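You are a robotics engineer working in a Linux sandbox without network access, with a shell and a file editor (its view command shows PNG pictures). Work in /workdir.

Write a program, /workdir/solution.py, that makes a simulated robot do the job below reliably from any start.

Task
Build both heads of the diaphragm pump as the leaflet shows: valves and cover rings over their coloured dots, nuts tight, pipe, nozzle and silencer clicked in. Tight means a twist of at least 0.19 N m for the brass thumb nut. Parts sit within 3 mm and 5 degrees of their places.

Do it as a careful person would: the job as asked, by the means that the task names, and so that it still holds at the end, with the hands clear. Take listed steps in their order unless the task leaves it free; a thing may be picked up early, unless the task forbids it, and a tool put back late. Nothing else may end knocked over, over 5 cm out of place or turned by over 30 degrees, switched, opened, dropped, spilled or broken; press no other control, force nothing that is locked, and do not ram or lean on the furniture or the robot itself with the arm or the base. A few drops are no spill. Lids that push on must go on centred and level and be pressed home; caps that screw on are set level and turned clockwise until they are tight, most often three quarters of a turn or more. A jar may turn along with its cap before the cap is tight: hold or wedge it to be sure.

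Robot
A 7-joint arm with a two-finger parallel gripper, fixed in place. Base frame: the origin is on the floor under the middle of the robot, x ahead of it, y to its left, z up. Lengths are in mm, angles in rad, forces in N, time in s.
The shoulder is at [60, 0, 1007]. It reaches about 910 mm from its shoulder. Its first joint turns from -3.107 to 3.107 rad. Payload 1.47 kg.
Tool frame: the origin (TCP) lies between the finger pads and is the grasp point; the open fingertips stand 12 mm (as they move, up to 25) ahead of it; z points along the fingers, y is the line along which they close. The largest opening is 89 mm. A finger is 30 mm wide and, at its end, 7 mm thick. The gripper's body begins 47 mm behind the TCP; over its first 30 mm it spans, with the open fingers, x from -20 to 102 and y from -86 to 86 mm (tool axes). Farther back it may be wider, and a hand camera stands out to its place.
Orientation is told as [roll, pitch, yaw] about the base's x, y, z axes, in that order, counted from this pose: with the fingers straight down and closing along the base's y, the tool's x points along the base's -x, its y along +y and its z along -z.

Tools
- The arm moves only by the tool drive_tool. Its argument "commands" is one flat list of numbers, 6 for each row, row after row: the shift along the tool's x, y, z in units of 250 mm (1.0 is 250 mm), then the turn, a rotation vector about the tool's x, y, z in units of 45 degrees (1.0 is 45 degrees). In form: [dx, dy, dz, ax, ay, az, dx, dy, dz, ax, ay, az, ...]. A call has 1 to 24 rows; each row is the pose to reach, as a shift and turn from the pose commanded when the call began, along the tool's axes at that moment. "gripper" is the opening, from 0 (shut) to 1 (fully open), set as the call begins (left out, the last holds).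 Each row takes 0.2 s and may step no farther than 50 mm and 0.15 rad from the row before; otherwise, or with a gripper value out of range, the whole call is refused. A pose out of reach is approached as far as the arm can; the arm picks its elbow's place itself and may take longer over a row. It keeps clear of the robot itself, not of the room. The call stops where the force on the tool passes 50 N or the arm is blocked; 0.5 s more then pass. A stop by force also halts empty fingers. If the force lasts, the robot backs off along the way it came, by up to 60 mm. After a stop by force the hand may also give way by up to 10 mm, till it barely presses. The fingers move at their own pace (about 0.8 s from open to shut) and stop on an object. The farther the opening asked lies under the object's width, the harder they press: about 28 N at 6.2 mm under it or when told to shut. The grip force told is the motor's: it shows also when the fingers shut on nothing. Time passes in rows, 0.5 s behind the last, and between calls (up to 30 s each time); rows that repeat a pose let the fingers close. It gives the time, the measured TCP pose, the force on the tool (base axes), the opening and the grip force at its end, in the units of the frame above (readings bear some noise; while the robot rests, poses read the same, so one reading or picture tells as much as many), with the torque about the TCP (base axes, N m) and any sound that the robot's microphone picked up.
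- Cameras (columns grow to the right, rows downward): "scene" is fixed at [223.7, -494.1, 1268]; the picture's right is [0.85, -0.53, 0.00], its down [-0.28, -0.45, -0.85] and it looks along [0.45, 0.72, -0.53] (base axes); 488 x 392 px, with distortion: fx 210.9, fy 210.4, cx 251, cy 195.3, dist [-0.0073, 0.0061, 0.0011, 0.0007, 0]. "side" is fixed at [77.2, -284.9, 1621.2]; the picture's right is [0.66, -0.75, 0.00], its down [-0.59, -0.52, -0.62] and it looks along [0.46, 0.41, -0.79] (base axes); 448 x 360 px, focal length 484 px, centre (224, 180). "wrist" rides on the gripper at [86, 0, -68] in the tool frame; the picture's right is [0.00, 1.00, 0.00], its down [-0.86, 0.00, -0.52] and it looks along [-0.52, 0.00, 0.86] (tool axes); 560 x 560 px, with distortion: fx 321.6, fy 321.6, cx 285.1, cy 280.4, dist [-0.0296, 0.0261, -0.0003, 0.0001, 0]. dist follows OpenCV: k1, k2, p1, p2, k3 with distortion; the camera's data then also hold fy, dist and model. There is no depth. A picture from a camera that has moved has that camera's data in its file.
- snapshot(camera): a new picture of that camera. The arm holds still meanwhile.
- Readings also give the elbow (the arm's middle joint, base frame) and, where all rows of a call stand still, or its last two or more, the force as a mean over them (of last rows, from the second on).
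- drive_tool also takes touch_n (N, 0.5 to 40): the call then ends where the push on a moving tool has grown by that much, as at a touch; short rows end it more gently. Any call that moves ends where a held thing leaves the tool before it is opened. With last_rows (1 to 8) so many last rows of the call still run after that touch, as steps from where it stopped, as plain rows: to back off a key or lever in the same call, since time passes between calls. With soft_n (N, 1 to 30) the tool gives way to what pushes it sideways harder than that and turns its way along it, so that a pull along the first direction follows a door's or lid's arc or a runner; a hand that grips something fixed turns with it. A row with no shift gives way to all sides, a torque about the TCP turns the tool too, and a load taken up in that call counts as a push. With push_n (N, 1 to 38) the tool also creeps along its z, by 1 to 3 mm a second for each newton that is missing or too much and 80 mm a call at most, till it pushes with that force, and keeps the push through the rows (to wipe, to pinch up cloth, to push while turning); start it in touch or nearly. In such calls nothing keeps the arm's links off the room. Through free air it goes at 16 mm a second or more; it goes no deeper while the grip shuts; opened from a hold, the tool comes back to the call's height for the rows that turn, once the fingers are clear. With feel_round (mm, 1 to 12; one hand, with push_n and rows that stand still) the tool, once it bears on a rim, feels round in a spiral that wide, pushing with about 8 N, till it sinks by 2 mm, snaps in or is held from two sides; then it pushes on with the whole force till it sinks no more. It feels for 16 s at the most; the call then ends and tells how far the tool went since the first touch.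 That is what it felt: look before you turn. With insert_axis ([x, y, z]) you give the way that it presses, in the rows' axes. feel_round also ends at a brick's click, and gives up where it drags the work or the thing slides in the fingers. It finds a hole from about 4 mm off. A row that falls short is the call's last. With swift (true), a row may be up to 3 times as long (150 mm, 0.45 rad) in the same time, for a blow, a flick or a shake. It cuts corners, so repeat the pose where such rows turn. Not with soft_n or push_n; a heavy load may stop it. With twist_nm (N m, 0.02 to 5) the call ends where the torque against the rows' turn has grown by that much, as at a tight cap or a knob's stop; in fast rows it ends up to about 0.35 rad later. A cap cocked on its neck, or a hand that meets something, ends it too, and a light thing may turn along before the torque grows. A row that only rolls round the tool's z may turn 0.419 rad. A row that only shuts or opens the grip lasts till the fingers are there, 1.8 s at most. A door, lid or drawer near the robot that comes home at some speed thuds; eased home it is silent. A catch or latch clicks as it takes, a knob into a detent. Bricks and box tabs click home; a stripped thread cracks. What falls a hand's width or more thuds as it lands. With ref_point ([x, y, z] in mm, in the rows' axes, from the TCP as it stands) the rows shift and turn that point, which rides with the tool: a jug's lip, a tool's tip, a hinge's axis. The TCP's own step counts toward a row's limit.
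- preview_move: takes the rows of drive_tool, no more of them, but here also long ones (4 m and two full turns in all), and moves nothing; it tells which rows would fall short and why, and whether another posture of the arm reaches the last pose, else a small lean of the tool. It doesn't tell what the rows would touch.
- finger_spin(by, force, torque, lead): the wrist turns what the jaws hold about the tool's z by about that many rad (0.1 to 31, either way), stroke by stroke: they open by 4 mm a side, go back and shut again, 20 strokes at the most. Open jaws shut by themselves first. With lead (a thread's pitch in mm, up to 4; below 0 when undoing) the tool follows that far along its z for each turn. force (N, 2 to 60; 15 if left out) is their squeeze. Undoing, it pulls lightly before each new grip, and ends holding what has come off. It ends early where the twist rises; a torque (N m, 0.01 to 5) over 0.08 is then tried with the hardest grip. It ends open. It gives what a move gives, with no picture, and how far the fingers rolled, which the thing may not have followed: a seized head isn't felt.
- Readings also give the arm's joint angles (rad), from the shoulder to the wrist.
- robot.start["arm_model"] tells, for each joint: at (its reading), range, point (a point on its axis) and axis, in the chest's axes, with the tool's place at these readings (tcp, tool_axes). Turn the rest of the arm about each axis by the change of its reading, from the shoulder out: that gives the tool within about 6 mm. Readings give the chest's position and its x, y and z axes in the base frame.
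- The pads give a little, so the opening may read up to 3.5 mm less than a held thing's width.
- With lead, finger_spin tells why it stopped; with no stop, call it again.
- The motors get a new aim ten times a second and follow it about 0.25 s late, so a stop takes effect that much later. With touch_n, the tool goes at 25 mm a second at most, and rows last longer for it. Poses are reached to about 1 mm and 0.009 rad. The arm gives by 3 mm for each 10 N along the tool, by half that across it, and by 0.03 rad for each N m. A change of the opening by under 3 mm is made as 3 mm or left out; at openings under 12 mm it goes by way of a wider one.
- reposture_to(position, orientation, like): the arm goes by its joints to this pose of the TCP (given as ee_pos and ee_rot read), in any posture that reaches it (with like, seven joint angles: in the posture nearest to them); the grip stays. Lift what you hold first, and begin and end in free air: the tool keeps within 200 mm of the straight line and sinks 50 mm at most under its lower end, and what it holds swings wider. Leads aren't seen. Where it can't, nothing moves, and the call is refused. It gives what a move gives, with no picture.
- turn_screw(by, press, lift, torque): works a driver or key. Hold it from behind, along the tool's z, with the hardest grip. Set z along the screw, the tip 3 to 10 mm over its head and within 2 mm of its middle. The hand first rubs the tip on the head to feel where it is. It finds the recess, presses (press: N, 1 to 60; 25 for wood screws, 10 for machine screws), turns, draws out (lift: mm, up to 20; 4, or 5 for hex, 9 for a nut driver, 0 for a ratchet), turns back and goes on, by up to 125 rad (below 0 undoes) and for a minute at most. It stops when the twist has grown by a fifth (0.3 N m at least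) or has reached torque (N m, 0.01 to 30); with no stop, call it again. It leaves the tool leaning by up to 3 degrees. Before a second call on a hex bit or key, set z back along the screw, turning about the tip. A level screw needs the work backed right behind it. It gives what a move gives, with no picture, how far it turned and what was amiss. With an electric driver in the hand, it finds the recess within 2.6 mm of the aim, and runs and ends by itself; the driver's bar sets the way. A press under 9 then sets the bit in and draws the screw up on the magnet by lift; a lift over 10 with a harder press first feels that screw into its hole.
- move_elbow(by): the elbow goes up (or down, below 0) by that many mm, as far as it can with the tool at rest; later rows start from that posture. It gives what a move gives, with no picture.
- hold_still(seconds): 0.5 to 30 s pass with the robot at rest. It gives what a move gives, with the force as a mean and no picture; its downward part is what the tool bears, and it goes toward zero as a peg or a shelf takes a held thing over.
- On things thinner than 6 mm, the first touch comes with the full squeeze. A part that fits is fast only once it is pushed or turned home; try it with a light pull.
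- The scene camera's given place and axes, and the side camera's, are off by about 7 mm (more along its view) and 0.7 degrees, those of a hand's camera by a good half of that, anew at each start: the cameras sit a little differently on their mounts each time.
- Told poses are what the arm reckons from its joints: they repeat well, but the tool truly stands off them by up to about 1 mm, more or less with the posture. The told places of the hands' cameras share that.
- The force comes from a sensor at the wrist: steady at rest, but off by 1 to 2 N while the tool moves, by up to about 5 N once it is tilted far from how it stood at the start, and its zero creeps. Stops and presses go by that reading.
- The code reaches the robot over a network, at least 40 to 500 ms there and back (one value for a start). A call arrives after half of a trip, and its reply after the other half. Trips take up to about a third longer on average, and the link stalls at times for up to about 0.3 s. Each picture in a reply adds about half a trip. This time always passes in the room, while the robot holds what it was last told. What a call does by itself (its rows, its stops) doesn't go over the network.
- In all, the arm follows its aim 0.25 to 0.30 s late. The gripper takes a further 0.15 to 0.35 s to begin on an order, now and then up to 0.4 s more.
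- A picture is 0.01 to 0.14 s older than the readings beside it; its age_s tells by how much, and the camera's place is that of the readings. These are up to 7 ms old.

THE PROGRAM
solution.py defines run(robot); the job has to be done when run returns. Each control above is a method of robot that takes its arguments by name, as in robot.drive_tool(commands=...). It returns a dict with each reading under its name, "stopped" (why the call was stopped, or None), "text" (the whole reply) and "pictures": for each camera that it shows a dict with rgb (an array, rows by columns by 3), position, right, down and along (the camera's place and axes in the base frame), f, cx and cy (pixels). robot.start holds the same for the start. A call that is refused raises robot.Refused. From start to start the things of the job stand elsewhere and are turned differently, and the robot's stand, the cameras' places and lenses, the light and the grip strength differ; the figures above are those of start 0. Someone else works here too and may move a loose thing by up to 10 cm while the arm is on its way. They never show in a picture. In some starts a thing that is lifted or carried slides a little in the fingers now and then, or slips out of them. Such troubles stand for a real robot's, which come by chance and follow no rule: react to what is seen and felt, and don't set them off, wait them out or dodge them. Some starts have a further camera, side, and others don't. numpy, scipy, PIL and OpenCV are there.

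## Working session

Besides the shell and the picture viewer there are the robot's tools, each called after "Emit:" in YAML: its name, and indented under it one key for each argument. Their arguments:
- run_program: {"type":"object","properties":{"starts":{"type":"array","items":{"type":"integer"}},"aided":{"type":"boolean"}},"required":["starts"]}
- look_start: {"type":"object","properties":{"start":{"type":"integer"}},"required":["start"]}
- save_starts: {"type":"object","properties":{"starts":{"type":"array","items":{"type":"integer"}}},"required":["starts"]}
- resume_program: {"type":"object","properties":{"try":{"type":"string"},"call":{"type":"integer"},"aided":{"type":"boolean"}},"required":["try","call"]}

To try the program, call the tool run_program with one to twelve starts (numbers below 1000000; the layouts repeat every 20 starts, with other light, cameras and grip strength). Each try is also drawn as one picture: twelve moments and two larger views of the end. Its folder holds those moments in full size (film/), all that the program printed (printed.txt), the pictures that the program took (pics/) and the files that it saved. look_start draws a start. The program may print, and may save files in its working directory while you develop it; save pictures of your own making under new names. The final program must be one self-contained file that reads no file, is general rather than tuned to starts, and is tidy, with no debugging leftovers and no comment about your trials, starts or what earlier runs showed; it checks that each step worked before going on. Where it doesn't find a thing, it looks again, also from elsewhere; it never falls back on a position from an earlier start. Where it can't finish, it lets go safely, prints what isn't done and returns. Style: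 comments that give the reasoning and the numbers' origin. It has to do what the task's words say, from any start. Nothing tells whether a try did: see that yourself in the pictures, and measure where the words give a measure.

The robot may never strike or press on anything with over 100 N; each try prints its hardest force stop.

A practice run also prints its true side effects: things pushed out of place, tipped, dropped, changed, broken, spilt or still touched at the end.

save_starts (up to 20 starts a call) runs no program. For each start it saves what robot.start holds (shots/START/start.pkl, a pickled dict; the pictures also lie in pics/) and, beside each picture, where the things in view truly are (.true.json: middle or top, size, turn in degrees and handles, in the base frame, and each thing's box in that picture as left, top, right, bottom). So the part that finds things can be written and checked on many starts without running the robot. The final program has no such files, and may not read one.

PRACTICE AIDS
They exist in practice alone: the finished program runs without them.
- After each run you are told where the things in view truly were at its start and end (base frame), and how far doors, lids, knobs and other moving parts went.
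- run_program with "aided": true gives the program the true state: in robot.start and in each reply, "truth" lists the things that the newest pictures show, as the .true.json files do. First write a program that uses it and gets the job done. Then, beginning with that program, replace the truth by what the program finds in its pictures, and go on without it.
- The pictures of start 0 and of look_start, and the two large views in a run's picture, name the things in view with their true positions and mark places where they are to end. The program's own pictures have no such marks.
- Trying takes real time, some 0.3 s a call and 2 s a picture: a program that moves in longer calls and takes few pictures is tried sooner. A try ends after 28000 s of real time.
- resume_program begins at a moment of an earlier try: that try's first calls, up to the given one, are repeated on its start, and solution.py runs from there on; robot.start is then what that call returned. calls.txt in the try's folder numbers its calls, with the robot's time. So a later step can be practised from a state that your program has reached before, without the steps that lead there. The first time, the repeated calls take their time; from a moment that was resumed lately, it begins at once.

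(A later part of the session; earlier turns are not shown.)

```bash
cd /workdir && sed -n 330,551p src/70_building.py
```

```text
        if not drag:
            raise Trouble(f"the fingers can't get at the {part.kind.name}")
        start, end = drag
        shift = (end - start)[:3, 3]
        log("DRAG", part.kind.name, start[:3, 3], end[:3, 3], np.degrees(tool_angles(start)))  #DEV
        bench.spent.append(start)
        self.travel(raised(start, 10), 0)
        bench.lose(part, pose)
        if arm.move(raised(start, -5), 1, touch_n=LIGHT_TOUCH):
            # 3 mm more make a push of 3 to 6 N, which is enough to take a cover along.
            arm.shift((0, 0, -3))
            arm.move(frame(*shift) @ arm.aim, 2.5, touch_n=15)
        moved = frame(*(arm.position - start[:3, 3])[:2])
        arm.go(raised(arm.aim, 15), 5)
        self.find_again(part, moved @ pose)

    def find_again(self, part, pose):
        """Measures a part that has been left at about that pose."""
        self.bench.lose(part, pose)
        if not self.examine(part, foot_of(part.kind, pose)):
            raise Trouble(f"the {part.kind.name} did not stay where it was put")

    # -- Fitting ------------------------------------------------------------

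    def lower_into(self, goal, seat):
        """Feeds the held part into its guide, till it rests over goal. Returns whether it has got that far."""
        arm = self.arm

        def height():
            return arm.position[2] - goal[2, 3]

        arm.go(raised(goal, seat.entry + 3), 4, touch_n=LIGHT_TOUCH)
        self.free_force = arm.force
        arm.move(raised(goal, seat.entry - 4), 0.7, touch_n=LIGHT_TOUCH)
        log("entered", arm.position - goal[:3, 3], arm.force - self.free_force)  #DEV
        if not arm.reply["stopped"]:
            if height() > 20:
                arm.move(raised(goal, 15), 3, touch_n=8)
            arm.move(raised(goal, seat.rest - 4), 1, touch_n=6)
            log("lowered", arm.position - goal[:3, 3], arm.force - self.free_force)  #DEV
        if height() > seat.rest + 2:
            down = arm.pose[:3, :3].T @ [0, 0, -1]
            arm.drive([arm.aim] * 3, push_n=8, feel_round=3, insert_axis=down.tolist())
            log("felt", arm.position - goal[:3, 3], arm.force - self.free_force)  #DEV
        if height() > seat.rest + 2:
            self.press(16, height())
        return height() < seat.rest + 2

    def press(self, limit, travel):
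        """Pushes down harder and harder, till something snaps or up to limit N or travel mm.

        The arm bows outward under load, so the aim gives way to the side force.
        """
        arm = self.arm
        lowest, snaps = arm.position[2] - travel, arm.snaps
        for _ in range(40):
            push = arm.force - self.free_force
            if (arm.snaps > snaps or push[2] > limit - 1 or arm.position[2] < lowest
                    or arm.shift([*GIVE[:2] * push[:2], -min(1.3, GIVE[2] * (limit - push[2]))])):
                break
        log("pressed", arm.snaps > snaps, arm.position[2] - lowest - travel, arm.force - self.free_force)  #DEV
        self.relax()

    def relax(self):
        """Takes the load off the hand, so that it doesn't jump when it opens."""
        for _ in range(4):
            push = self.arm.force - self.free_force
            if np.linalg.norm(push) < 3:
                return
            self.arm.shift(0.9 * GIVE * push)

    def press_from_above(self, part):
        """Presses on the part's top with shut fingers, where the pads would slide. Returns whether it snapped in."""
        arm, hover, snaps = self.arm, self.arm.aim, self.arm.snaps
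        arm.set_gap(0)
        for x in (0, -28, 28) if part.kind is PIPE else (0,):
            if arm.snaps == snaps:
                top = apply(part.pose, (x, 0, part.kind.shape.top))
                touching = pose_of(top, hover[:3, :3]) @ frame(z=-tip_reach(0))
                arm.go(raised(touching, 8), 5, touch_n=LIGHT_TOUCH)
                self.free_force = arm.force
                arm.move(raised(touching, -4), 1, touch_n=LIGHT_TOUCH)
                self.press(SNAP_FORCE, 8)
                arm.go(raised(touching, 20), 10)
        arm.set_gap(part.kind.width + 26)
        arm.go(hover, 10)
        part.pressings += 1
        return arm.snaps > snaps

    def tighten(self, nut, grip):
        """Spins the nut down its 1 mm thread; about six turns take it to the cover."""
        arm, hover = self.arm, self.arm.aim
        over_stud = tool_pose(apply(nut.pose, (0, 0, grip.tool[2, 3])), tool_angles(hover)[0])
        arm.go(over_stud, 4, touch_n=LIGHT_TOUCH)
        for torque in NUT_TORQUES:
            stopped = arm.note(self.robot.finger_spin(by=20, force=25, torque=torque, lead=1.0))
            log("spin", arm.position, arm.position - over_stud[:3, 3], arm.reply["ft_torque"], extra(arm.reply))  #DEV
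            if stopped:
                break
        arm.go(at_height(arm.aim, hover[2, 3]), 10)
        arm.glide(hover)
        return "torque" in (stopped or "")

    def fit_part(self, part, plan):
        """Takes a part to its seat, and lowers it in by sight and touch."""
        arm, kind, seat = self.arm, part.kind, plan.sites[1].seat
        log("PART", kind.name, seat.offset, plan.cost, arm.reply["clock"])  #DEV
        self.pick(part, plan.grip, plan.poses[0])
        turned, snaps = inverse(plan.sites[1].pose) @ plan.poses[1], arm.snaps
        hover = raised(plan.poses[1] @ inverse(self.held), seat.entry + 20)
        self.travel(hover)
        for _ in range(3):
            # One picture shows both the part and its seat, so the camera's errors cancel.
            view = arm.look()
            if not self.measure_held(view):
                raise Trouble(f"the {kind.name} hangs askew in the fingers")
            goal = self.measure_seat(view, seat, [(kind.shape, view.tool @ self.held)]) @ turned @ inverse(self.held)
            if self.lower_into(goal, seat):
                break
            log("RETRY", arm.position[2] - goal[2, 3])  #DEV
            arm.go(at_height(arm.pose, goal[2, 3] + seat.entry + 3), 4)
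            arm.go(hover, 10, touch_n=8)
        else:
            raise Trouble(f"the {kind.name} would not go in")
        if kind in PLUGS and arm.snaps == snaps:
            # The fingertips bear on the nozzle's collar; on the others they slip at about 22 N.
            self.press(SNAP_FORCE if kind is NOZZLE else 17, arm.position[2] - goal[2, 3] + 4)
        part.is_fast = arm.snaps > snaps
        self.relax()
        self.let_go()
        self.finish(part, seat, plan.grip)

    def finish(self, part, seat, grip):
        """With the hand hovering over a part in its seat: makes it fast if need be, and checks that it is home."""
        height = self.measure_seated(part, seat)
        if seat.rest and not part.is_fast:
            part.is_fast = self.tighten(part, grip) if part.kind is NUT else self.press_from_above(part)
            height = self.measure_seated(part, seat)
        # A snap tells more surely than the picture, which may put a plug 3 mm too high.
        # A plug that has twice borne more than any push fit takes was home already.
        has_snapped = part.is_fast and part.kind in PLUGS
        is_firm = part.is_fast or part.pressings > 1 or not seat.rest
        if not (has_snapped or is_firm and height < TOLERANCE):
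            part.is_fast = False
            raise Trouble(f"the {part.kind.name} is not home")
        self.bench.take(part)
        self.bench.fitted.append(seat)

    # -- The whole job ------------------------------------------------------

    def do_next(self):
        """One move: finishes a part that is in its seat already, makes room, or fits the next part."""
        bench = self.bench
        for part in bench.loose:
            seat = bench.seat_under(part)
            plan = Plan([bench.seat_site(seat, part)]) if seat else None
            if plan and plan.grip:
                log("RIGHT THERE", part.kind.name)  #DEV
                pose = at_height(plan.poses[0], part.pose[2, 3])
                self.travel(plan.grip.retreat(pose, HOVER + 7) @ pose @ plan.grip.tool, plan.grip.opening)
                return self.finish(part, seat, plan.grip)
        part, plan = None if bench.fitted else bench.crowded_part(), None
        if part is None:
            part, plan = bench.choose()
        return self.fit_part(part, plan) if plan else self.move_aside(part)

    def free_the_hand(self):
        """After a trouble: a part that is still held is put on a free spot. Either way it has to be looked for."""
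        arm, bench, part = self.arm, self.bench, self.part
        if not part:
            return
        arm.holds = False
        arm.note(self.robot.hold_still(seconds=1.5), arm.aim)
        # A stop by force halts empty fingers where they are, and then they don't press.
        if arm.gap > EMPTY_GAP and arm.reply["grasp_force"] > 5:
            arm.holds = True
            place = bench.place_for(part, self.grip, resting(part.kind, pose_of((0, 0, 0), part.pose[:3, :3])))
            self.put_down(part.pose if place is None else place)
            bench.lose(part, part.pose)
        else:
            self.part = None
            bench.lose(part, arm.pose @ self.held)
            # Till the fingers have been opened, the robot would stop the next move for the loss.
            arm.set_gap(self.grip.release)

    def leave_off(self):
        """Sets down whatever is still held, and takes the hand well clear."""
        arm = self.arm
        if arm.holds:
            arm.move(at_height(arm.pose, self.bench.z), 5, touch_n=LIGHT_TOUCH)
            self.let_go()
        self.part = None
        self.rise()
        arm.go(within_reach(raised(arm.aim, 80)))

    def build(self):
        bench, setbacks, is_mapped = self.bench, 0, False
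        while bench.open_seats() and setbacks < PATIENCE:
            done = len(bench.fitted)
            try:
                if not is_mapped:
                    self.free_the_hand()
                    self.survey()
                    is_mapped = True
                self.do_next()
                setbacks = 0 if len(bench.fitted) > done else setbacks + 1
            except (Trouble, self.robot.Refused) as trouble:
                print(f"Trouble: {trouble}. Looking again.")
                log("TROUBLE", trouble)  #DEV
                dev_trouble(self)  #DEV
                setbacks, is_mapped = setbacks + 3, False
        try:
            self.leave_off()
        except (Trouble, self.robot.Refused) as trouble:
            print(f"The hand may not be clear: {trouble}.")
        for seat in (seat for step in bench.steps for seat in step if seat not in bench.fitted):
            print(f"Not done: the {seat.kind.name} at ({seat.offset[0]:.0f}, {seat.offset[1]:.0f}) on the crankcase.")


def run(robot):
    robot = Recorder(robot)  #DEV
    Builder(robot).build()
```

```bash
cd /workdir && head -5 runs/040_start285/calls.txt | cut -c1-300; for s in 274 285; do echo == $s; grep -n -i "stop" runs/040_start$s/calls.txt | grep -v -i "touch" | cut -c1-260 | head; done; cat runs/040_start273/printed.txt
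```

```text
1 0.9 s reposture_to
2 3.0 s drive_tool
3 8.3 s reposture_to
4 9.4 s hold_still
5 9.6 s snapshot
== 274
== 285
Trouble: the part slipped out of the fingers. Looking again.
Trouble: the fingers met something on their way to the green valve. Looking again.
Trouble: the fingers met something on their way to the green valve. Looking again.
Trouble: the fingers met something on their way to the green valve. Looking again.
Trouble: the fingers met something on their way to the green valve. Looking again.
Trouble: the fingers met something on their way to the green valve. Looking again.
Trouble: the fingers met something on their way to the green valve. Looking again.
Not done: the green valve at (-69, 0) on the crankcase.
Not done: the green valve at (41, 0) on the crankcase.
Not done: the blue cover at (-55, 0) on the crankcase.
Not done: the silver cover at (55, 0) on the crankcase.
Not done: the thumb nut at (-55, -36) on the crankcase.
Not done: the thumb nut at (-55, 36) on the crankcase.
Not done: the thumb nut at (55, -36) on the crankcase.
Not done: the thumb nut at (55, 36) on the crankcase.
Not done: the pipe at (0, 0) on the crankcase.
Not done: the nozzle at (-69, 0) on the crankcase.
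Not done: the silencer at (69, 0) on the crankcase.
```

```bash
cd /workdir && cat src/40_arm.py
```

```text
# ---------------------------------------------------------------------------
# The arm
# ---------------------------------------------------------------------------

FULL_GAP = 89.0
EMPTY_GAP = 7.0                         # wider than a stud, narrower than any part
FINGERS_DOWN = np.diag([-1.0, 1.0, -1.0])
SHOULDER = np.array([60.0, 0.0, 1007.0])
STRAIGHT = 649.0                        # the stretch of the two long links, by the arm's model
SHORTEST, LONGEST = 150.0, 635.0        # their usual range, short of the folded and the straight arm
LIGHT_TOUCH = 4.5                       # N; the reading is off by up to 2 N while the tool moves
FOREARM = surface(*post(0, 0, -250, 50, 60)[0], 40)
GIVE = np.array([0.15, 0.15, 0.3])      # mm for each N, by the data sheet


class Trouble(Exception):
    """A step did not go as it should."""


def tip_reach(gap):
    """How far the fingertips stand ahead of the TCP.

    The fingers swing on 55 mm links: 12 mm when open, 25 mm at the most.
    """
    return np.sqrt(55 ** 2 - (gap / 2 - 9) ** 2) - 30


@lru_cache(maxsize=None)
def hand_shape(gap):
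    """The fingers and the body in the tool frame; the fingers' steps were measured by touch."""
    tip, pad, widest = tip_reach(gap), gap / 2, 66 + 0.23 * gap
    solids = box((-20, -widest, -77), (20, widest, -47))
    for below, above, thick, wide in ((0, 6, 7, 15), (6, 42, 16, 15), (42, 55, 24, 20),
                                      (55, 59, 32, 20), (59, 63, 40, 20), (63, tip + 47, 48, 20)):
        outer = min(pad + thick, widest)
        if above > below:
            solids += box((-wide, pad, tip - above), (wide, outer, tip - below))
            solids += box((-wide, -outer, tip - above), (wide, -pad, tip - below))
    return Shape([], solids)


def hand_solids(gap):
    """The fingers, the body and the camera's bracket; the housing (felt at x = -56); the camera and the wrist."""
    return (hand_shape(gap).solids + box((20, -20, -77), (110, 20, -62)), box((-61, -62, -140), (45, 62, -77)),
            box((45, -20, -122), (110, 20, -77)) + box((-61, -62, -290), (45, 62, -140)))


@lru_cache(maxsize=None)
def hand_points(gap):
    """Points on the whole hand; near the fingers they are too close together to miss a stud."""
    return np.concatenate([surface(*solid, spacing)
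                           for solids, spacing in zip(hand_solids(gap), (5, 7, 15)) for solid in solids])


@lru_cache(maxsize=None)
def fingertip_points(gap):
    return hand_points(gap)[hand_points(gap)[:, 2] > tip_reach(gap) - 12]


@lru_cache(maxsize=None)
def hand_corners(gap):
    return np.concatenate([surface(*solid, 1000) for solids in hand_solids(gap) for solid in solids])


def tool_pose(position, yaw, pitch=0.0, roll=0.0):
    """The fingers point down; the camera looks toward yaw, and straight down at a pitch of 0.54."""
    return pose_of(position, Rotation.from_euler("ZYX", [yaw, pitch, roll]).as_matrix() @ FINGERS_DOWN)


def tool_angles(pose):
    """Yaw, pitch and roll."""
    return Rotation.from_matrix(pose[:3, :3] @ FINGERS_DOWN).as_euler("ZYX")


def bearing(position):
    return np.arctan2(position[1] - SHOULDER[1], position[0] - SHOULDER[0])


def radius_of(pose):
    return np.linalg.norm(pose[:2, 3] - SHOULDER[:2])


def angle_about(axis, start, end):
    return np.arctan2(axis @ np.cross(start, end), start @ end)


def posture(pose):
    """The joint angles for a tool pose with the elbow straight up, and the stretch of the two long links.

    Lengths and bends are from the arm's model. The forearm ends 76 mm off the
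    tool's axis, on a side that depends on its own direction, hence the rounds.
    """
    upper_arm, forearm = 297.7, 351.2
    fingers, wrist = pose[:3, 2], apply(pose, (0, 0, -246.7)) - SHOULDER
    ahead = unit(wrist * [1, 1, 0])
    for _ in range(5):
        outward = unit(ahead - (ahead @ fingers) * fingers)
        end = wrist - 76 * outward
        stretch, turn = np.linalg.norm(end), np.arctan2(end[1], end[0])
        at_shoulder, at_wrist = (np.arccos(np.clip((a * a + stretch ** 2 - b * b) / (2 * a * stretch), -1, 1))
                                 for a, b in ((upper_arm, forearm), (forearm, upper_arm)))
        slope = np.arccos(end[2] / stretch)
        upper, lower = slope - at_shoulder - 0.177, slope + at_wrist + 0.2225
        ahead = np.array([np.sin(lower) * np.cos(turn), np.sin(lower) * np.sin(turn), np.cos(lower)])
    roll = angle_about(ahead, np.array([-np.sin(turn), np.cos(turn), 0]), np.cross(ahead, fingers))
    return np.array([turn, upper, 0, lower - upper, roll, np.arccos(ahead @ fingers),
                     angle_about(fingers, outward, pose[:3, 0])]), stretch


def is_easy(pose, reserve=8):
    """Whether the arm holds the pose freely, with reserve mm of its reach left for corrections.

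    Leaning back by 0.75, the elbow meets the mast on the robot's stand. The wrist
    locks where the sixth joint is straight and flips over beyond that; the seventh stops at 3.05.
    """
    joints, stretch = posture(pose)
    return (SHORTEST <= stretch <= STRAIGHT - reserve and joints[1] > -0.68
            and abs(joints[4]) < 1.7 and 0.3 < joints[5] < 2.6 and abs(joints[6]) < 2.9)


def arm_points(pose, gap):
    """Points on the hand, and on a forearm 120 mm thick, which comes low when the hand leans."""
    turn, upper, _, bend = posture(pose)[0][:4]
    forearm = frame(yaw=turn) @ tilted(0, upper + bend)
    outward = unit(forearm[:3, 2] - (forearm[:3, 2] @ pose[:3, 2]) * pose[:3, 2])
    forearm[:3, 3] = apply(pose, (0, 0, -246.7)) - 76 * outward
    return np.vstack([apply(pose, hand_points(round(gap))), apply(forearm, FOREARM)])


def drawn_in(pose, by):
    """The pose moved toward the robot on the level."""
    angle = bearing(pose[:3, 3])
    return frame(-by * np.cos(angle), -by * np.sin(angle)) @ pose


def within_reach(pose):
    """The pose moved toward the robot or away from it, as far as the arm's stretch needs."""
    for _ in range(3):
        stretch = posture(pose)[1]
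        pose = drawn_in(pose, stretch - np.clip(stretch, SHORTEST + 5, LONGEST))
    return pose


def aimed_at(point, distance, wrist, pitch):
    """The tool pose whose camera looks at point from that distance, with about that angle in the last joint."""
    camera = tool_pose((0, 0, 0), bearing(point) + PI - wrist, pitch) @ MOUNT
    return within_reach(frame(*(point - distance * camera[:3, 2] - camera[:3, 3])) @ camera @ inverse(MOUNT))


def path_between(start, goal, step, turn_step=0.12):
    """Poses on a straight line up to goal; the hand turns the way that the last joint allows."""
    angles = tool_angles(start)
    change, shift = tool_angles(goal) - angles, goal[:3, 3] - start[:3, 3]
    joints = posture(goal)[0] - posture(start)[0]
    change[0] = joints[0] - joints[6] + wrap(change[0] - joints[0] + joints[6])
    # The wrist, 250 mm behind the tool, cuts 3 mm off the arc where the fingers' direction turns by 0.3.
    lean = max(np.linalg.norm(pose[:2, 2]) for pose in (start, goal))
    sway = np.linalg.norm(change * (lean, 1, 1))
    count = int(np.ceil(max(np.linalg.norm(shift) / step, np.linalg.norm(change) / turn_step, sway / 0.3, 1)))
    return [tool_pose(start[:3, 3] + shift * share, *(angles + change * share))
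            for share in np.arange(1, count + 1) / count]


class Arm:
    """Moves by absolute poses.

    Rows count from the commanded pose, which is kept as aim: the arm lands
    within 0.3 mm of it at random, so correcting by the readings would only add noise.
    """

    def __init__(self, robot):
        self.robot = robot
        self.correction = np.eye(4)
        self.holds = False      # whether a part should be in the fingers
        self.snaps = 0          # how many push fits have been heard to snap
        self.mount, self.offset = MOUNT, np.zeros(6)
        self.sightings = []     # for each picture: the tool's pose as it was read, and the camera's
        self.note(robot.start)

    def note(self, reply, aim=None):
        """Takes in a reply's readings. Returns why the call was stopped, or None."""
        self.reply = reply
        self.gap = reply["finger_gap"]
        self.force = np.array(reply["contact_force"], float)
        self.snaps += "snap" in str(reply.get("heard"))
        self.reading = tool_pose(reply["ee_pos"], *reply["ee_rot"][::-1])
        self.pose = nudged(self.reading, self.offset)
        self.aim = self.pose if aim is None or reply.get("stopped") else aim
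        if self.holds and (self.gap < EMPTY_GAP or "left the tool" in (reply.get("stopped") or "")):
            self.holds = False
            raise Trouble("the part slipped out of the fingers")
        return reply.get("stopped")

    @property
    def position(self):
        return self.pose[:3, 3]

    def look(self):
        """A picture, once the arm has come to rest."""
        self.note(self.robot.hold_still(seconds=0.5), self.aim)
        view = View(self.robot.snapshot(camera="wrist")["pictures"]["wrist"], self.gap, self.correction, self.mount)
        self.sightings.append((self.reading, view.told))
        log("    offset", (view.tool - self.pose)[:3, 3], (view.tool - self.aim)[:3, 3], self.offset[:3], (self.mount - MOUNT)[:3, 3])  #DEV
        self.pose = view.tool
        # A call that pushes by itself leaves the commanded pose some mm from the aim.
        if np.linalg.norm(self.position - self.aim[:3, 3]) > 1.3:
            self.aim = self.pose
        return view

    def reconcile(self):
        """Makes the tool's reading and the pictures tell the same pose.

        The reading is off by a steady millimetre or so in the base frame, and the camera's
        mount by up to 4 mm in the tool frame. As the hand turns, the two can be told apart.
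        """
        pairs = [(reading, told @ inverse(MOUNT)) for reading, told in self.sightings]
        # Both errors are expected to be some ten times a reading's noise.
        slopes = np.vstack([np.c_[np.eye(3), reading[:3, :3]] for reading, _ in pairs] + [0.1 * np.eye(6)])
        misses = np.concatenate([(seen - reading)[:3, 3] for reading, seen in pairs] + [np.zeros(6)])
        errors = np.linalg.lstsq(slopes, misses, rcond=None)[0]
        turns = Rotation.from_matrix([seen[:3, :3] @ reading[:3, :3].T for reading, seen in pairs])
        self.mount, self.offset = frame(*errors[3:]) @ MOUNT, np.r_[errors[:3], turns.as_rotvec().mean(axis=0)]

    def drive(self, poses, **options):
        """One call through these poses. Returns why it stopped early, or None."""
        back = inverse(self.aim)
        rows = [np.r_[step[:3, 3] / 250, Rotation.from_matrix(step[:3, :3]).as_rotvec() / (PI / 4)]
                for step in (back @ pose for pose in poses)]
        reply = self.robot.drive_tool(commands=np.ravel(rows).tolist(), **options)
        is_short = "out of reach" in reply["text"]
        stopped = self.note(reply, None if is_short or "push_n" in options else poses[-1])
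        log("   drive", len(rows), options, self.position, self.position - poses[-1][:3, 3], self.force, self.gap, np.array(self.reply["joint angles"])[[2, 3, 6]], extra(self.reply))  #DEV
        if is_short:
            raise Trouble("a pose was out of reach")
        return stopped

    def move(self, goal, step=40.0, **options):
        """Goes to goal, step mm a row. Returns why it stopped early, or None."""
        while True:
            path = path_between(self.aim, goal, step)
            # The last pose is repeated, so that the lagging arm has arrived when it is read.
            stopped = self.drive(path + path[-1:] if len(path) < 24 else path[:22], **options)
            if stopped or len(path) < 24:
                return stopped

    def go(self, goal, step=40.0, **options):
        """A move on which nothing should be met."""
        stopped = self.move(goal, step, **options)
        if stopped:
            raise Trouble(f"a move was stopped: {stopped}")

    def shift(self, by):
        """Shifts the aim, so that a push which is already there is kept."""
        return self.drive([frame(*by) @ self.aim] * 2)

    def set_gap(self, gap):
        self.drive([self.aim], gripper=float(np.clip(gap / FULL_GAP, 0, 1)))

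    def swing(self, goal):
        """Goes to goal by the joints. Rows would let the elbow drift sideways and down."""
        if self.sightings:
            self.reconcile()
        read = nudged(goal, -self.offset)
        try:
            stopped = self.note(self.robot.reposture_to(
                position=read[:3, 3].tolist(), orientation=tool_angles(read)[::-1].tolist(),
                like=posture(goal)[0].tolist()), goal)
        except self.robot.Refused:
            # Close to the robot there may be no way by the joints; rows steer the elbow round the mast.
            stopped = self.move(goal)
        log("   swing", self.position, self.position - goal[:3, 3], self.gap, np.array(self.reply["joint angles"]) - posture(goal)[0], self.reply["clock"], extra(self.reply))  #DEV
        if stopped:
            raise Trouble(f"a move was stopped: {stopped}")

    def glide(self, goal):
        """Swings to goal in legs so short that they stay within about 6 mm of the straight line."""
        for pose in path_between(self.aim, goal, 120, 0.9):
            self.swing(pose)
```

```bash
cd /workdir && cat src/10_geometry.py; cat dev/x_far.py; cat dev/build.sh
```

```text
from functools import cached_property, lru_cache
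from itertools import islice, product
from operator import itemgetter

import cv2
import numpy as np
from scipy.spatial.transform import Rotation

PI = np.pi


# ---------------------------------------------------------------------------
# Poses (4 x 4 matrices; mm and rad)
# ---------------------------------------------------------------------------

def pose_of(position, rotation):
    pose = np.eye(4)
    pose[:3, :3], pose[:3, 3] = rotation, position
    return pose


def frame(x=0.0, y=0.0, z=0.0, yaw=0.0):
    """An upright frame."""
    return pose_of((x, y, z), Rotation.from_euler("z", yaw).as_matrix())


def twist(step):
    """A shift and a rotation vector, six numbers, as a pose."""
    return pose_of(step[:3], Rotation.from_rotvec(step[3:]).as_matrix())


def nudged(pose, step):
    """The pose shifted, and turned about its own origin, by a twist along the base's axes."""
    return pose_of(pose[:3, 3] + step[:3], twist(step)[:3, :3] @ pose[:3, :3])


def tilted(about_x, about_y=0.0):
    return pose_of((0, 0, 0), Rotation.from_euler("xy", [about_x, about_y]).as_matrix())


def inverse(pose):
    return pose_of(-pose[:3, :3].T @ pose[:3, 3], pose[:3, :3].T)


def apply(pose, points):
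    return np.asarray(points, float) @ pose[:3, :3].T + pose[:3, 3]


def raised(pose, height):
    return frame(z=height) @ pose


def at_height(pose, z):
    return raised(pose, z - pose[2, 3])


def yaw_of(pose):
    return np.arctan2(pose[1, 0], pose[0, 0])


def lean_of(pose):
    """The angle between a frame's z and the vertical."""
    return np.arccos(np.clip(pose[2, 2], -1, 1))


def apart(a, b):
    """The level distance between two poses."""
    return np.linalg.norm(a[:2, 3] - b[:2, 3])


def wrap(angle):
    return (angle + PI) % (2 * PI) - PI


def unit(vectors):
    return vectors / np.maximum(np.linalg.norm(vectors, axis=-1, keepdims=True), 1e-9)


# ---------------------------------------------------------------------------
# Shapes: edges to match with a picture, and solids that hide or obstruct
# ---------------------------------------------------------------------------
# An edge is (points, tangents, radius). With a radius it is one side of a
# tube's outline, which moves round the tube with the viewpoint.

def ring(x, y, z, radius):
    count = int(16 + 3.2 * radius)
    angle = (np.arange(count) + 0.5) * 2 * PI / count
    c, s = np.cos(angle), np.sin(angle)
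    return [(np.c_[x + radius * c, y + radius * s, np.full(count, z)],
             np.c_[-s, c, 0 * c], np.zeros(count))]


def line(a, b, radius=0.0, spacing=2.5):
    a, b = np.array(a, float), np.array(b, float)
    count = max(3, int(np.linalg.norm(b - a) / spacing))
    share = (np.arange(count)[:, None] + 0.5) / count
    return [(a + (b - a) * share, np.tile(unit(b - a), (count, 1)), np.full(count, radius))]


def tube(a, b, radius, spacing=1.5):
    return line(a, b, radius, spacing) + line(b, a, radius, spacing)


def rectangle(half_x, half_y, z, corner):
    """The four straight sides of a rectangle with rounded corners."""
    x, y = half_x - corner, half_y - corner
    return [edge for s in (-1, 1)
            for edge in line((-x, s * half_y, z), (x, s * half_y, z))
            + line((s * half_x, -y, z), (s * half_x, y, z))]


def box(low, high):
    return [(False, np.array(low, float), np.array(high, float))]


def post(x, y, bottom, top, radius):
    return [(True, np.array([x - radius, y - radius, bottom], float),
             np.array([x + radius, y + radius, top], float))]


def surface(is_round, low, high, spacing):
    axes = [np.linspace(a, b, int(np.ceil((b - a) / spacing)) + 1) for a, b in zip(low, high)]
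    grid = np.stack(np.meshgrid(*axes), axis=-1).reshape(-1, 3)
    grid = grid[np.any((grid == low) | (grid == high), axis=1)]
    if is_round:
        middle = (low + high)[:2] / 2
        out = grid[:, :2] - middle
        grid[:, :2] = middle + unit(out) * np.abs(out).max(axis=1, keepdims=True)
    return grid


class Shape:
    def __init__(self, edges, solids):
        self.edges = edges
        self.points, self.tangents, self.radii = (
            np.concatenate([edge[i] for edge in edges or ring(0, 0, 0, 0)]) for i in range(3))
        self.solids = solids
        bounds = np.array([corner for _, *corners in solids for corner in corners])
        self.top, self.corners = bounds[:, 2].max(), np.array(list(product(*zip(bounds.min(0), bounds.max(0)))))

    @cached_property
    def skin(self):
        """Points on the solids, 5 mm apart at the most."""
        return np.concatenate([surface(*solid, 5) for solid in self.solids])

    def joined(self, other, offset):
        """This shape with another one added, shifted by offset."""
        return Shape(self.edges + [(other.points + offset, other.tangents, other.radii)],
                     self.solids + [(is_round, low + offset, high + offset) for is_round, low, high in other.solids])

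    def outline(self, eye):
        """The edge points as seen from eye (in the shape's own frame)."""
        toward = eye - self.points
        toward -= self.tangents * np.sum(toward * self.tangents, axis=1, keepdims=True)
        sine = self.radii[:, None] / np.linalg.norm(toward, axis=1, keepdims=True)
        toward = unit(toward)
        across = np.cross(self.tangents, toward) * np.sqrt(np.maximum(1 - sine ** 2, 0))
        return self.points + self.radii[:, None] * (toward * sine + across)

    def hides(self, points, eye, grow):
        """Whether the sight lines from points to eye cross a solid, grown by some mm."""
        ray = eye - points
        ray = np.where(np.abs(ray) < 1e-9, 1e-9, ray)
        hidden = np.zeros(len(points), bool)
        for is_round, low, high in self.solids:
            first, second = (low - grow - points) / ray, (high + grow - points) / ray
            enter = np.minimum(first, second).max(axis=1)
            leave = np.maximum(first, second).min(axis=1)
            if is_round:
                offset = points[:, :2] - (low + high)[:2] / 2
                radius = (high[0] - low[0]) / 2 + grow
                a, b = np.sum(ray[:, :2] ** 2, axis=1), np.sum(offset * ray[:, :2], axis=1)
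                root = np.sqrt(np.maximum(b * b - a * (np.sum(offset ** 2, axis=1) - radius ** 2), 0))
                enter, leave = np.maximum(enter, (-b - root) / a), np.minimum(leave, (root - b) / a)
            hidden |= np.minimum(leave, 1) > np.maximum(enter, 0)
        return hidden

    def distances(self, points, limit):
        """How near the points (in the shape's frame) come to each solid, up to limit; below 0 is inside."""
        least, most = points.min(axis=0) - limit, points.max(axis=0) + limit
        nearest = []
        for is_round, low, high in self.solids:
            if np.all(low < most) and np.all(high > least):
                offset = np.abs(points[points[:, 2] < high[2] + limit] - (low + high) / 2)
                out = offset - (high - low) / 2
                if is_round:
                    out = np.c_[np.hypot(offset[:, 0], offset[:, 1]) - (high - low)[0] / 2, out[:, 2]]
                nearest.append(np.min(np.linalg.norm(np.maximum(out, 0), axis=1) + np.minimum(out.max(axis=1), 0)))
        return [distance for distance in nearest if distance < limit]


def clearances(points, obstacles, limit):
    """The distances under limit between the points and the solids of the (shape, pose) pairs."""
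    distances = []
    for shape, pose in obstacles:
        low = points[points[:, 2] < apply(pose, shape.corners)[:, 2].max() + limit]
        distances += shape.distances(apply(inverse(pose), low), limit) if len(low) else []
    return np.array(distances)


def clearance(points, obstacles, limit):
    return clearances(points, obstacles, limit).min(initial=limit)


def lathe(sections, rings):
    """A turned body about z: sections are (bottom, top, radius), rings its round edges as (z, radius)."""
    sides = [edge for bottom, top, radius in sections if top - bottom > 4
             for edge in tube((0, 0, bottom + 1), (0, 0, top - 1), radius)]
    return Shape(sides + [edge for z, radius in rings for edge in ring(0, 0, z, radius)],
                 [solid for section in sections for solid in post(0, 0, *section)])


def ground(x, y, floor, things):
    """The height of the topmost solid at these places, of things that stand upright on floor."""
    heights = np.full(x.shape, float(floor))
    for shape, pose in things:
        local = apply(inverse(pose), np.stack([x, y, heights], axis=-1))[..., :2]
        for _, low, high in shape.solids if lean_of(pose) < 0.05 else ():
            inside = np.all((local > low[:2]) & (local < high[:2]), axis=-1)
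            heights[inside] = np.maximum(heights[inside], pose[2, 3] + high[2])
    return heights


class Pattern:
    """A thing's colours from above, in percent of the bench's, as measured in survey pictures.

    patches are rounded boxes, painted in order. They are matched at height
    over the bench, on a grid of cell mm, through yaws up to period (0 for a
    round thing). weights are those of brightness, red-green and yellow-blue.
    """

    def __init__(self, patches, height, cell, period, weights=(1, 1, 1), border=8):
        self.patches, self.height, self.cell, self.period = patches, height, cell, period
        self.weights, self.border = weights, border
        self.radius = max(np.hypot(abs(x) + half_x, abs(y) + half_y) + radius
                          for x, y, half_x, half_y, radius, _ in patches)

    def paint(self, x, y):
        """The colours at these places, and which of them lie within the border."""
        colours, window = np.full(x.shape + (3,), 100.0), np.zeros(x.shape, bool)
        for middle_x, middle_y, half_x, half_y, radius, colour in self.patches:
            distance = np.hypot(np.maximum(abs(x - middle_x) - half_x, 0), np.maximum(abs(y - middle_y) - half_y, 0))
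            colours[distance <= radius] = colour
            window |= distance <= radius + self.border
        return colours, window


def patch(x, y, half_x, half_y, colour):
    return [(x, y, half_x, half_y, 0, colour)]


def spot(x, y, radius, colour):
    return [(x, y, 0, 0, radius, colour)]


def shifted(patches, offset):
    return [(x + offset[0], y + offset[1], *rest) for x, y, *rest in patches]


def run(robot):
    import base64
    st=_pk.loads(base64.b64decode(b'gASVawIAAAAAAAB9lCiMBGNhc2WUjBZudW1weS5fY29yZS5tdWx0aWFycmF5lIwMX3JlY29uc3RydWN0lJOUjAVudW1weZSMB25kYXJyYXmUk5RLAIWUQwFilIeUUpQoSwFLBEsEhpRoBYwFZHR5cGWUk5SMAmY4lImIh5RSlChLA4wBPJROTk5K/////0r/////SwB0lGKJQ4AwAHWkzMSUv2SZYJ1Q/u8/AAAAAAAAAADCvtu3Vw2BQGSZYJ1Q/u+/MAB1pMzElL8AAAAAAAAAgAa0EJvWukTAAAAAAAAAAIAAAAAAAAAAAAAAAAAAAPA/AAAAAACAhkAAAAAAAAAAAAAAAAAAAAAAAAAAAAAAAAAAAAAAAADwP5R0lGKMBHRyYXmUaARoB0sAhZRoCYeUUpQoSwFLBEsEhpRoEYlDgJxB0B6AMZG/mAAUXtj+7z/w9fg4qrOTvmr3Ai1Qc4JAGQIUXtj+779MSdAegDGRv64yWLnxVVa+k78G7RxBa0CVNE2WGaBbvs6KRRr0rJM+ev7/////7z+CowAAAICGQAAAAAAAAAAAAAAAAAAAAAAAAAAAAAAAAAAAAAAAAPA/lHSUYowIbGVhZmxldHOUXZRoBGgHSwCFlGgJh5RSlChLAUsESwSGlGgRiUOAXvtcuHkno79rIuVDjwHfP8rTgove9+u/y4oJKzj3h0C22tbzQ/rvv3NixVl/kpK/dN5Cmq3AoD8F73+vfOpJwBUuNGqY9lw+zuqAh+L86z9Y2F21HgffP6QlAAAAgIZAAAAAAAAAAAAAAAAAAAAAAAAAAAAAAAAAAAAAAAAA8D+UdJRiYXUu'))
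    robot=Recorder(robot); b=Builder(robot); B=b.bench; seats=sum(B.steps,[])
    B.case,B.tray,B.leaflets=st['case'],st['tray'],st['leaflets']; B.z=B.case[2,3]
    B.fitted=seats[:10]+seats[11:14]; B.is_measured=True
    B.loose=[p for p in B.loose if p.kind is not DIAPHRAGM]
    for p in B.loose: p.pose=B.tray@frame(*p.pocket)
    views=b.survey_views(); b.arm.correction=B.find_case(views,np.eye(4))
    G=globals(); c0=G['calibrate']; G['calibrate']=lambda v,shape,*a: c0(v,assembly_of(B.fitted),*a)
    b.calibrate(b.arm.correction); G['calibrate']=c0
    for v in views: v.camera=v.told@b.arm.correction
    B.find_tray(views)
    B.first_views,B.first_things=views,B.things()
    corners=[apply(pose,(s*210,0,0))[:2] for pose in B.leaflets for s in SIDES]
    B.work_area=cv2.convexHull(np.float32([pose[:2,3] for _,pose in B.things()]+corners+[(796,243),(420,330),(400,-200)]))
    nut=Part(NUT,frame(882,294,B.z)); B.lost=[nut]
    print(b.examine(nut,np.array([882,294,B.z])),nut.pose[:3,3],radius_of(nut.pose))
    n=len(B.fitted)+1; old=B.open_seats
    B.open_seats=lambda: old() if len(B.fitted)<n else []
    first=[1]; s0=b.survey
    b.survey=lambda: first.pop() if first else s0()
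    b.build()
#!/bin/bash
# usage: build.sh [extra.py]   (dev build)   |  build.sh final
cd /workdir
if [ "$1" = final ]; then cat src/*.py | grep -v '#DEV$' > solution.py
else cat dev/devhead.py src/*.py $1 > solution.py; fi
python3 -c "import ast;ast.parse(open('solution.py').read())"
```

```bash
cd /workdir && grep -l "fingers met something" runs/0[23]*/printed.txt runs/04*/printed.txt | while read f; do echo $f $(grep -c "^Trouble: the fingers met something" $f); done; sed -n 1,200p src/20_kit.py | grep -n -A12 "VALVE\b\|class Kind" | head -120; cat dev/devhead.py
```

```text
runs/026_start171/printed.txt 1
runs/040_start273/printed.txt 6
39:class Kind:
40-    """A sort of part. Its origin is the middle of the face that it rests on when fitted.
41-
42-    patches are its colours when upright, pattern its looks on the bench, and
43-    period the turn after which it looks the same (0 if it is round).
44-    An upright part is gripped across its width, with the fingertips at one of
45-    the heights tips. A fallen one is gripped at one of the holds: a point, the
46-    axis along which the fingers close (0 for x, 2 for z) and the width there.
47-    rests are the tilts about x at which it can be let go so that it stays
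48-    upright, on its side and upside down. marks are points that look red (1)
49-    or green (-1). A reversible part is the same at both ends.
50-    """
51-
--
160:GREEN_VALVE, RED_VALVE = valve("green valve", (70, 118, 80)), valve("red valve", (140, 75, 72))
161-BLUE_COVER, SILVER_COVER = cover("blue cover", (46, 78, 129)), cover("silver cover", (148, 147, 146))
162-DIAPHRAGM, NUT, PIPE, NOZZLE, SILENCER = diaphragm(), nut(), pipe(), nozzle(), silencer()
163-PLUGS = (PIPE, NOZZLE, SILENCER)
164-
165-# The tray's pockets hold these parts upright by their stems.
166-POCKETS = [(DIAPHRAGM, -62, 28), (DIAPHRAGM, 2, 28), (NOZZLE, 62, 28), (SILENCER, -62, -27), (PIPE, 21, -27)]
167-
168-
169-class Seat:
170-    """Where a part belongs, in the crankcase's frame.
171-
172-    entry is how far over its seat the part first meets its stud or hole, and
--
192:              for block in blocks for kind, x in ((GREEN_VALVE, -PORT_X), (RED_VALVE, PORT_X))]
193-    covers = [Seat(kind, s * HEAD_X, 0, block_top, STUD_TOP - block_top)
194-              for s, kind in zip(SIDES, (BLUE_COVER, SILVER_COVER))]
195-    nuts = [Seat(NUT, s * HEAD_X, t * STUD_Y, cover_top, STUD_TOP - cover_top, rest=5.5)
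196-            for s in SIDES for t in SIDES]
197-    pipe = [Seat(PIPE, 0, 0, cover_top, PIPE.below, covers, rest=2)]
198-    ends = [Seat(kind, s * (HEAD_X + PORT_X), 0, cover_top, kind.below, [under], rest)
199-            for s, kind, under, rest in zip(SIDES, (NOZZLE, SILENCER), covers, (7, 3))]
200-    return [diaphragms, blocks, valves, covers, nuts, pipe, ends]
import pickle as _pk, numpy as _np, cv2 as _cv2, time as _time
_np.set_printoptions(precision=2,suppress=True,linewidth=250)
_LAST=[None]; _LOG=open('log.txt','w'); _REC=[]; _N=[0]; _PICS=[0]
def log(*a):
    print(f'[{len(_REC)}]',*[round(float(x),3) if isinstance(x,(float,_np.floating)) else x for x in a],file=_LOG,flush=True)
def extra(reply):
    std=('clock','ee_pos','ee_rot','contact_force','ft_torque','finger_gap','grasp_force','joint angles','elbow','chest','joints allow','truth','stops so far','mean force')
    return ' | '.join(l.replace('the force on the tool changed by as much as was asked','TOUCH').split('; the commanded')[0] for l in reply['text'].split('\n') if not l.startswith(std))
class Recorder:
    def __init__(s,robot):
        s._r=robot; s.start=robot.start; s.Refused=robot.Refused; s._f=open('rec.pkl','wb'); s._save('start',{},robot.start)
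    def _save(s,n,kw,o):
        q=dict(o); q['pictures']={c:{**p,'rgb':_cv2.imencode('.png',p['rgb'])[1]} for c,p in o['pictures'].items() if c=='wrist'}
        _pk.dump((n,kw,q),s._f); s._f.flush()
    def __getattr__(s,n):
        def f(**kw):
            t=_time.time(); o=getattr(s._r,n)(**kw); o['wall']=(t,_time.time()); _LAST[0]=o; _REC.append(n); s._save(n,kw,o); return o
        return f
def overlay(view,items,name,size=280):
    im=_cv2.resize(view.rgb.astype('uint8')[:,:,::-1],None,fx=2,fy=2,interpolation=_cv2.INTER_CUBIC)
    for shape,pose,others in items:
        for u in view.edges_of(shape,pose,others)[1]: _cv2.circle(im,tuple(int(a) for a in (u+.5)*2),1,(255,0,255),-1)
    _cv2.imwrite(f'o{len(_REC):04d}_{name}.jpg',im,[_cv2.IMWRITE_JPEG_QUALITY,88])
DEG=_np.array([1,1,1,57.3,57.3,57.3])
import os as _os
def check_map(b): log('map',[(p.kind.name[:6],p.pose[:2,3].round().tolist()) for p in b.bench.loose if p.pocket is None],b.arm.reply['clock'],_time.process_time())
def dev_trouble(b):
    try: overlay(View(b.robot.snapshot(camera="wrist")["pictures"]["wrist"],b.arm.gap,b.arm.correction),[],"trouble")
    except Exception as e: log('no picture',e)
```

```bash
cd /workdir && for f in runs/03[6-9]*/printed.txt runs/03[0-4]*/printed.txt; do n=$(grep -c -i "force on the tool\|stopped.*force" $f); [ $n -gt 0 ] && echo $f $n; done | head -20; grep -h "^pressed" runs/039*/printed.txt | sort -t'[' -k2 | head -70
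```

```text
(no output)
```

```bash
cd /workdir && sed -n 39,160p src/20_kit.py; ls runs/039_start260 | head; grep -h "pressed" runs/039*/log.txt | head -80
```

```text
class Kind:
    """A sort of part. Its origin is the middle of the face that it rests on when fitted.

    patches are its colours when upright, pattern its looks on the bench, and
    period the turn after which it looks the same (0 if it is round).
    An upright part is gripped across its width, with the fingertips at one of
    the heights tips. A fallen one is gripped at one of the holds: a point, the
    axis along which the fingers close (0 for x, 2 for z) and the width there.
    rests are the tilts about x at which it can be let go so that it stays
    upright, on its side and upside down. marks are points that look red (1)
    or green (-1). A reversible part is the same at both ends.
    """

    def __init__(self, name, shape, patches, pattern, period, width, tips, holds, rests, marks=(), is_reversible=False):
        self.name, self.shape, self.patches, self.pattern, self.period = name, shape, patches, pattern, period
        self.width, self.tips, self.holds, self.rests, self.marks = width, tips, holds, rests, marks
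        low, high = shape.skin.min(axis=0), shape.skin.max(axis=0)
        self.below = max(-low[2], 0)            # how far a stem reaches under the origin
        self.middle = (low + high) / 2
        self.radius = np.linalg.norm(shape.skin - self.middle, axis=1).max()
        self.flip = frame(*self.middle) @ tilted(PI) @ frame(*-self.middle)
        self.is_plate, self.is_reversible = width > 50, is_reversible


# Let go at a slight tilt, a stubby part settles by itself; the valve would topple only at 0.6.
STUBBY_RESTS = ((0, 0.2), (PI / 2, PI / 2 + 0.2), (PI,))


def plate(name, height, rings, patches, period, marks=()):
    """rings are the round edges of its ports and hollows, as (x, z, radius)."""
    corners = [(s * 24, t * 40) for s in SIDES for t in SIDES]
    shape = Shape(rectangle(28, 44, height, 4) + rectangle(28, 44, 0, 4)
                  + [edge for corner in corners for edge in tube((*corner, 3), (*corner, height - 3), 4, 2.5)]
                  + [edge for s in SIDES for z in (0, height) for edge in ring(0, s * STUD_Y, z, 3.5)]
                  + [edge for x, z, radius in rings for edge in ring(x, 0, z, radius)],
                  box((-28, -44, 0), (28, 44, height)))
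    holds = ([((0, y, height / 2), 0, 56) for y in (0, -30, 30)]
             + [((x, y, height / 2), 2, height) for x in (-16, 16) for y in (0, -30, 30)])
    return Kind(name, shape, patches, Pattern(patches, height, 3, period), period, 56, (5, 11, height - 8), holds,
                ((0,), (PI / 2,), (PI,)), marks)


def ports(colour):
    return spot(-PORT_X, 0, 7.5, colour) + spot(PORT_X, 0, 7.5, colour)


def cover(name, colour):
    """Its green ring is on -x, its red ring on +x."""
    patches = (patch(0, 0, 28, 44, colour) + spot(-PORT_X, 0, 12, (80, 135, 100))
               + spot(PORT_X, 0, 12, (165, 90, 95)) + ports(0.7 * np.array(colour)))
    rings = [(s * PORT_X, z, radius) for s in SIDES for z, radius in ((COVER_H, 8), (COVER_H, 12), (0, 8))]
    marks = [(ring(s * PORT_X, 0, COVER_H, 10)[0][0], s) for s in SIDES]
    return plate(name, COVER_H, rings, patches, 2 * PI, marks)


def valve(name, colour):
    """Its shiny top may look white, and the yellow tape may lie under it: only red and green count."""
    rings = [(10 + s * z, radius) for s in SIDES for z, radius in ((10, 3.55), (10, 6.25), (9.1, 7), (0.75, 7))]
    shape = lathe([(0, 0.9, 6.25), (0.9, 19.1, 7), (19.1, 20, 6.25)], rings)
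    patches = spot(0, 0, 7.5, colour)
    holds = [((0, 0, z), 0, 14) for z in (10, 5, 14.5, 17)] + [((0, 0, 10), 2, 20)]
    return Kind(name, shape, patches, Pattern(patches, 14, 2, 0, (0.15, 1.3, 0.2)), 0, 14, (12, 14), holds,
                STUBBY_RESTS[:2], [(ring(0, 0, 17, 5.5)[0][0], np.sign(colour[0] - colour[1]))], True)


def diaphragm():
    """Let go at a tilt of up to 1.4, it drops onto its rim and stem."""
    shape = lathe([(-12, 0, 4), (0, 2, 23), (2, 10.6, 13), (10.6, 11.6, 12.2)],
                  [(-12, 4), (0, 23.1), (2, 23.1), (10.6, 13.1), (11.6, 12.2)])
    black = spot(0, 0, 23, (55, 54, 54))
    return Kind("diaphragm", shape, black + spot(0, 0, 13, (134, 131, 126)), Pattern(black, 10, 3, 0), 0, 26, (3.5,),
                [((0, 0, 7), 0, 26), ((0, 0, 1), 0, 46)], ((0,), (1.2, 1.3), (PI,)))


def nut():
    shape = lathe([(0, 5, 10), (5, 14.9, 12.3)], [(14.9, 3.3), (14.9, 12), (5, 12.3), (0, 10), (0, 3.3)])
    patches = spot(0, 0, 12.5, (152, 125, 67)) + spot(0, 0, 3.5, (90, 75, 45))
    holds = [((0, 0, z), 0, 24.6) for z in (10, 7, 13)] + [((0, 0, 7.5), 2, 15)]
    return Kind("thumb nut", shape, patches, Pattern(patches, 13, 2, 0, (0.5, 1, 1)), 0, 24.6, (4, 7), holds,
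                STUBBY_RESTS)


# The pipe, the nozzle and the silencer have the same push-in stem and collar.
# The pipe's collars are chamfered.
STEM_RINGS = [(-12.6, 6.5), (-6.5, 7)]
PLUG = lathe([(-12.6, 0, 7), (0, 8.3, 10)], STEM_RINGS + [(0, 10), (8.3, 10)])
PIPE_PLUG = lathe([(-12.6, 0, 7), (0, 7.2, 10), (7.2, 8.3, 9)], STEM_RINGS + [(0.5, 10), (7.2, 10), (8, 9.15)])


def pipe():
    """It lies on its collars and its bar, at a tilt of 1.75."""
    shape = Shape(tube((-26, 0, 34.4), (26, 0, 34.4), 5.9), box((-44, -4.2, 30.2), (44, 4.2, 38.6)))
    for s in SIDES:
        leg = Shape(tube((0, 0, 10), (0, 0, 20), 5.9), post(0, 0, 8.3, 34, 5.9))
        shape = shape.joined(PIPE_PLUG.joined(leg, np.zeros(3)), np.array([s * 41, 0, 0]))
    copper = (125, 85, 55)
    lying = patch(0, 20, 47, 6, copper) + patch(-41, -3, 7, 23, copper) + patch(41, -3, 7, 23, copper)
    holds = [((s * 41, 0, 6.5), 0, 20) for s in SIDES] + [((0, 0, 34.4), 2, 11.8)]
    return Kind("pipe", shape, patch(0, 0, 47, 7, copper), Pattern(lying, 10, 3, 2 * PI, (0.15, 1, 1)), PI, 11.8,
                (23.5,), holds, ((0,), (1.75,)))


def nozzle():
    """It lies on its collar and its tip, at a tilt of 1.75."""
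    shape = PLUG.joined(lathe([(8.3, 33.5, 5.5)], [(33.5, 3.1)]), np.zeros(3))
    green = (44, 77, 49)
    holds = [((0, 0, 6.5), 0, 20), ((0, 0, 16), 0, 12), ((0, 0, 26), 0, 12), ((0, 0, 10.5), 2, 46)]
    return Kind("nozzle", shape, spot(0, 0, 10, green), Pattern(patch(0, 0, 22, 7, green), 10, 2, PI, (0.15, 1.3, 0.2)),
                0, 12, (10.5,), holds, ((0,), (1.75,)))


def silencer():
    shape = PLUG.joined(lathe([(9, 42.5, 10.8)], [(42.5, 10.6)]), np.zeros(3))
    holds = [((0, 0, z), 0, 21.6) for z in (15, 25, 35)] + [((0, 0, 15), 2, 55)]
    return Kind("silencer", shape, spot(0, 0, 11, (66, 36, 36)),
                Pattern(patch(0, 0, 26, 10, (110, 55, 55)), 14, 3, PI, (0.15, 1.3, 0.2)),
                0, 22, (20,), holds, ((0,), (PI / 2,), (PI,)))


BLOCK = plate("valve block", BLOCK_H, [(-PORT_X, BLOCK_H, 7.3), (PORT_X, BLOCK_H, 7.3), (0, 0, 24)],
              patch(0, 0, 28, 44, (180, 169, 144)) + ports((113, 105, 88)), PI)
GREEN_VALVE, RED_VALVE = valve("green valve", (70, 118, 80)), valve("red valve", (140, 75, 72))
calls.txt
film
film.png
log.txt
pics
printed.txt
rec.pkl
solution.py
[691] pressed False -0.1 [-2.8 -0.5 15.4]
[710] pressed False -0.2 [-2.6 -0.6 15.5]
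[729] pressed False -0.2 [-2.8 -0.9 16.1]
[757] pressed True -1.4 [-1.8 -0.6 29. ]
[811] pressed True -5.5 [ 1.1  0.3 17.5]
[868] pressed False -0.3 [-4.  -0.8 16.4]
[892] pressed True -1.4 [-4.5 -0.1 25.8]
[692] pressed False -0.3 [-3.1  0.7 17.3]
[717] pressed True -1.7 [-3.6  1.7 27.8]
[777] pressed True -6.0 [-0.3 -0.1 17.2]
[833] pressed True -1.2 [-4.8  0.4 15.7]
[685] pressed False -0.3 [-2.6  0.3 16.4]
[712] pressed True -2.1 [-4.5  0.  30.4]
[760] pressed True -4.4 [ 0.8 -0.2  9.3]
[811] pressed False -0.4 [-3.3  0.7 16.1]
[831] pressed True -1.2 [-3.   0.7 14.5]
[803] pressed False -0.2 [-3.2  0.3 16.3]
[830] pressed True -2.0 [-3.2 -2.3 26.2]
[884] pressed True -5.1 [ 1.4  0.  15.9]
[940] pressed False -0.2 [-3.3  0.7 16.1]
[962] pressed True -1.2 [-4.3  0.5 23.6]
[719] pressed False -0.2 [-4.1 -1.3 17.2]
[746] pressed True -1.8 [-4.8 -1.7 30.3]
[801] pressed True -6.3 [-2.4 -0.8 21.3]
[856] pressed False -0.2 [-4.   0.4 16.4]
[876] pressed True -1.6 [-5.3  0.3 20.1]
[783] pressed False -0.2 [-2.8  0.6 17.3]
[812] pressed True -1.5 [-4.  -0.2 25.8]
[861] pressed True -5.5 [-0.4  0.4 11.7]
[917] pressed False -0.2 [-3.4 -0.1 16.9]
[945] pressed True -1.4 [-4.3  0.  26.6]
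[1032] pressed False -0.3 [-1.   0.  16.7]
[1056] pressed True -1.6 [-2.3  0.6 19.3]
[1112] pressed True -4.6 [ 1.2  0.  15.3]
[1173] pressed False -0.1 [-2.1  0.3 16.1]
[1204] pressed True -1.4 [-1.5 -0.2 23.4]
[741] pressed False -0.2 [-3.4 -0.9 17.4]
[767] pressed True -1.4 [-5.5 -1.5 27.1]
[819] pressed False -5.0 [-1.9 -0.3 15.3]
[839] pressed True -5.6 [ 0.2  0.4 23.6]
[894] pressed False 0.0 [-3.6  0.1 17.1]
[920] pressed True -1.3 [-4.8 -0.7 22.8]
[728] pressed False -0.4 [-1.1 -0.9 17. ]
[755] pressed True -2.1 [-4.9 -0.5 32. ]
[816] pressed True -6.7 [ 0.1 -1.4 19.5]
[874] pressed False -0.3 [-2.1 -0.4 16.8]
[897] pressed True -1.3 [-2.6 -0.4 17.5]
[705] pressed False -0.2 [-3.2  0.  16.5]
[729] pressed True -1.9 [-3.8 -2.  22. ]
[791] pressed True -6.4 [ 0.8  0.8 20.6]
[684] pressed False -0.6 [-0.9 -0.6 15.1]
[704] pressed False -0.3 [-3.1  0.  16.8]
[726] pressed True -1.0 [-4.2  1.1 22. ]
[782] pressed True -6.2 [ 0.  -0.6 18.8]
[837] pressed True -1.3 [ 1.   1.1 11.8]
[969] pressed False -0.3 [-2.7 -2.  16.1]
[999] pressed True -1.9 [-3.6  0.6 25.4]
[1062] pressed True -6.5 [-1.4 -0.3 23.2]
[1126] pressed False -0.3 [-2.6  0.7 16.5]
[1158] pressed True -1.3 [-2.8  0.5 25.3]
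```

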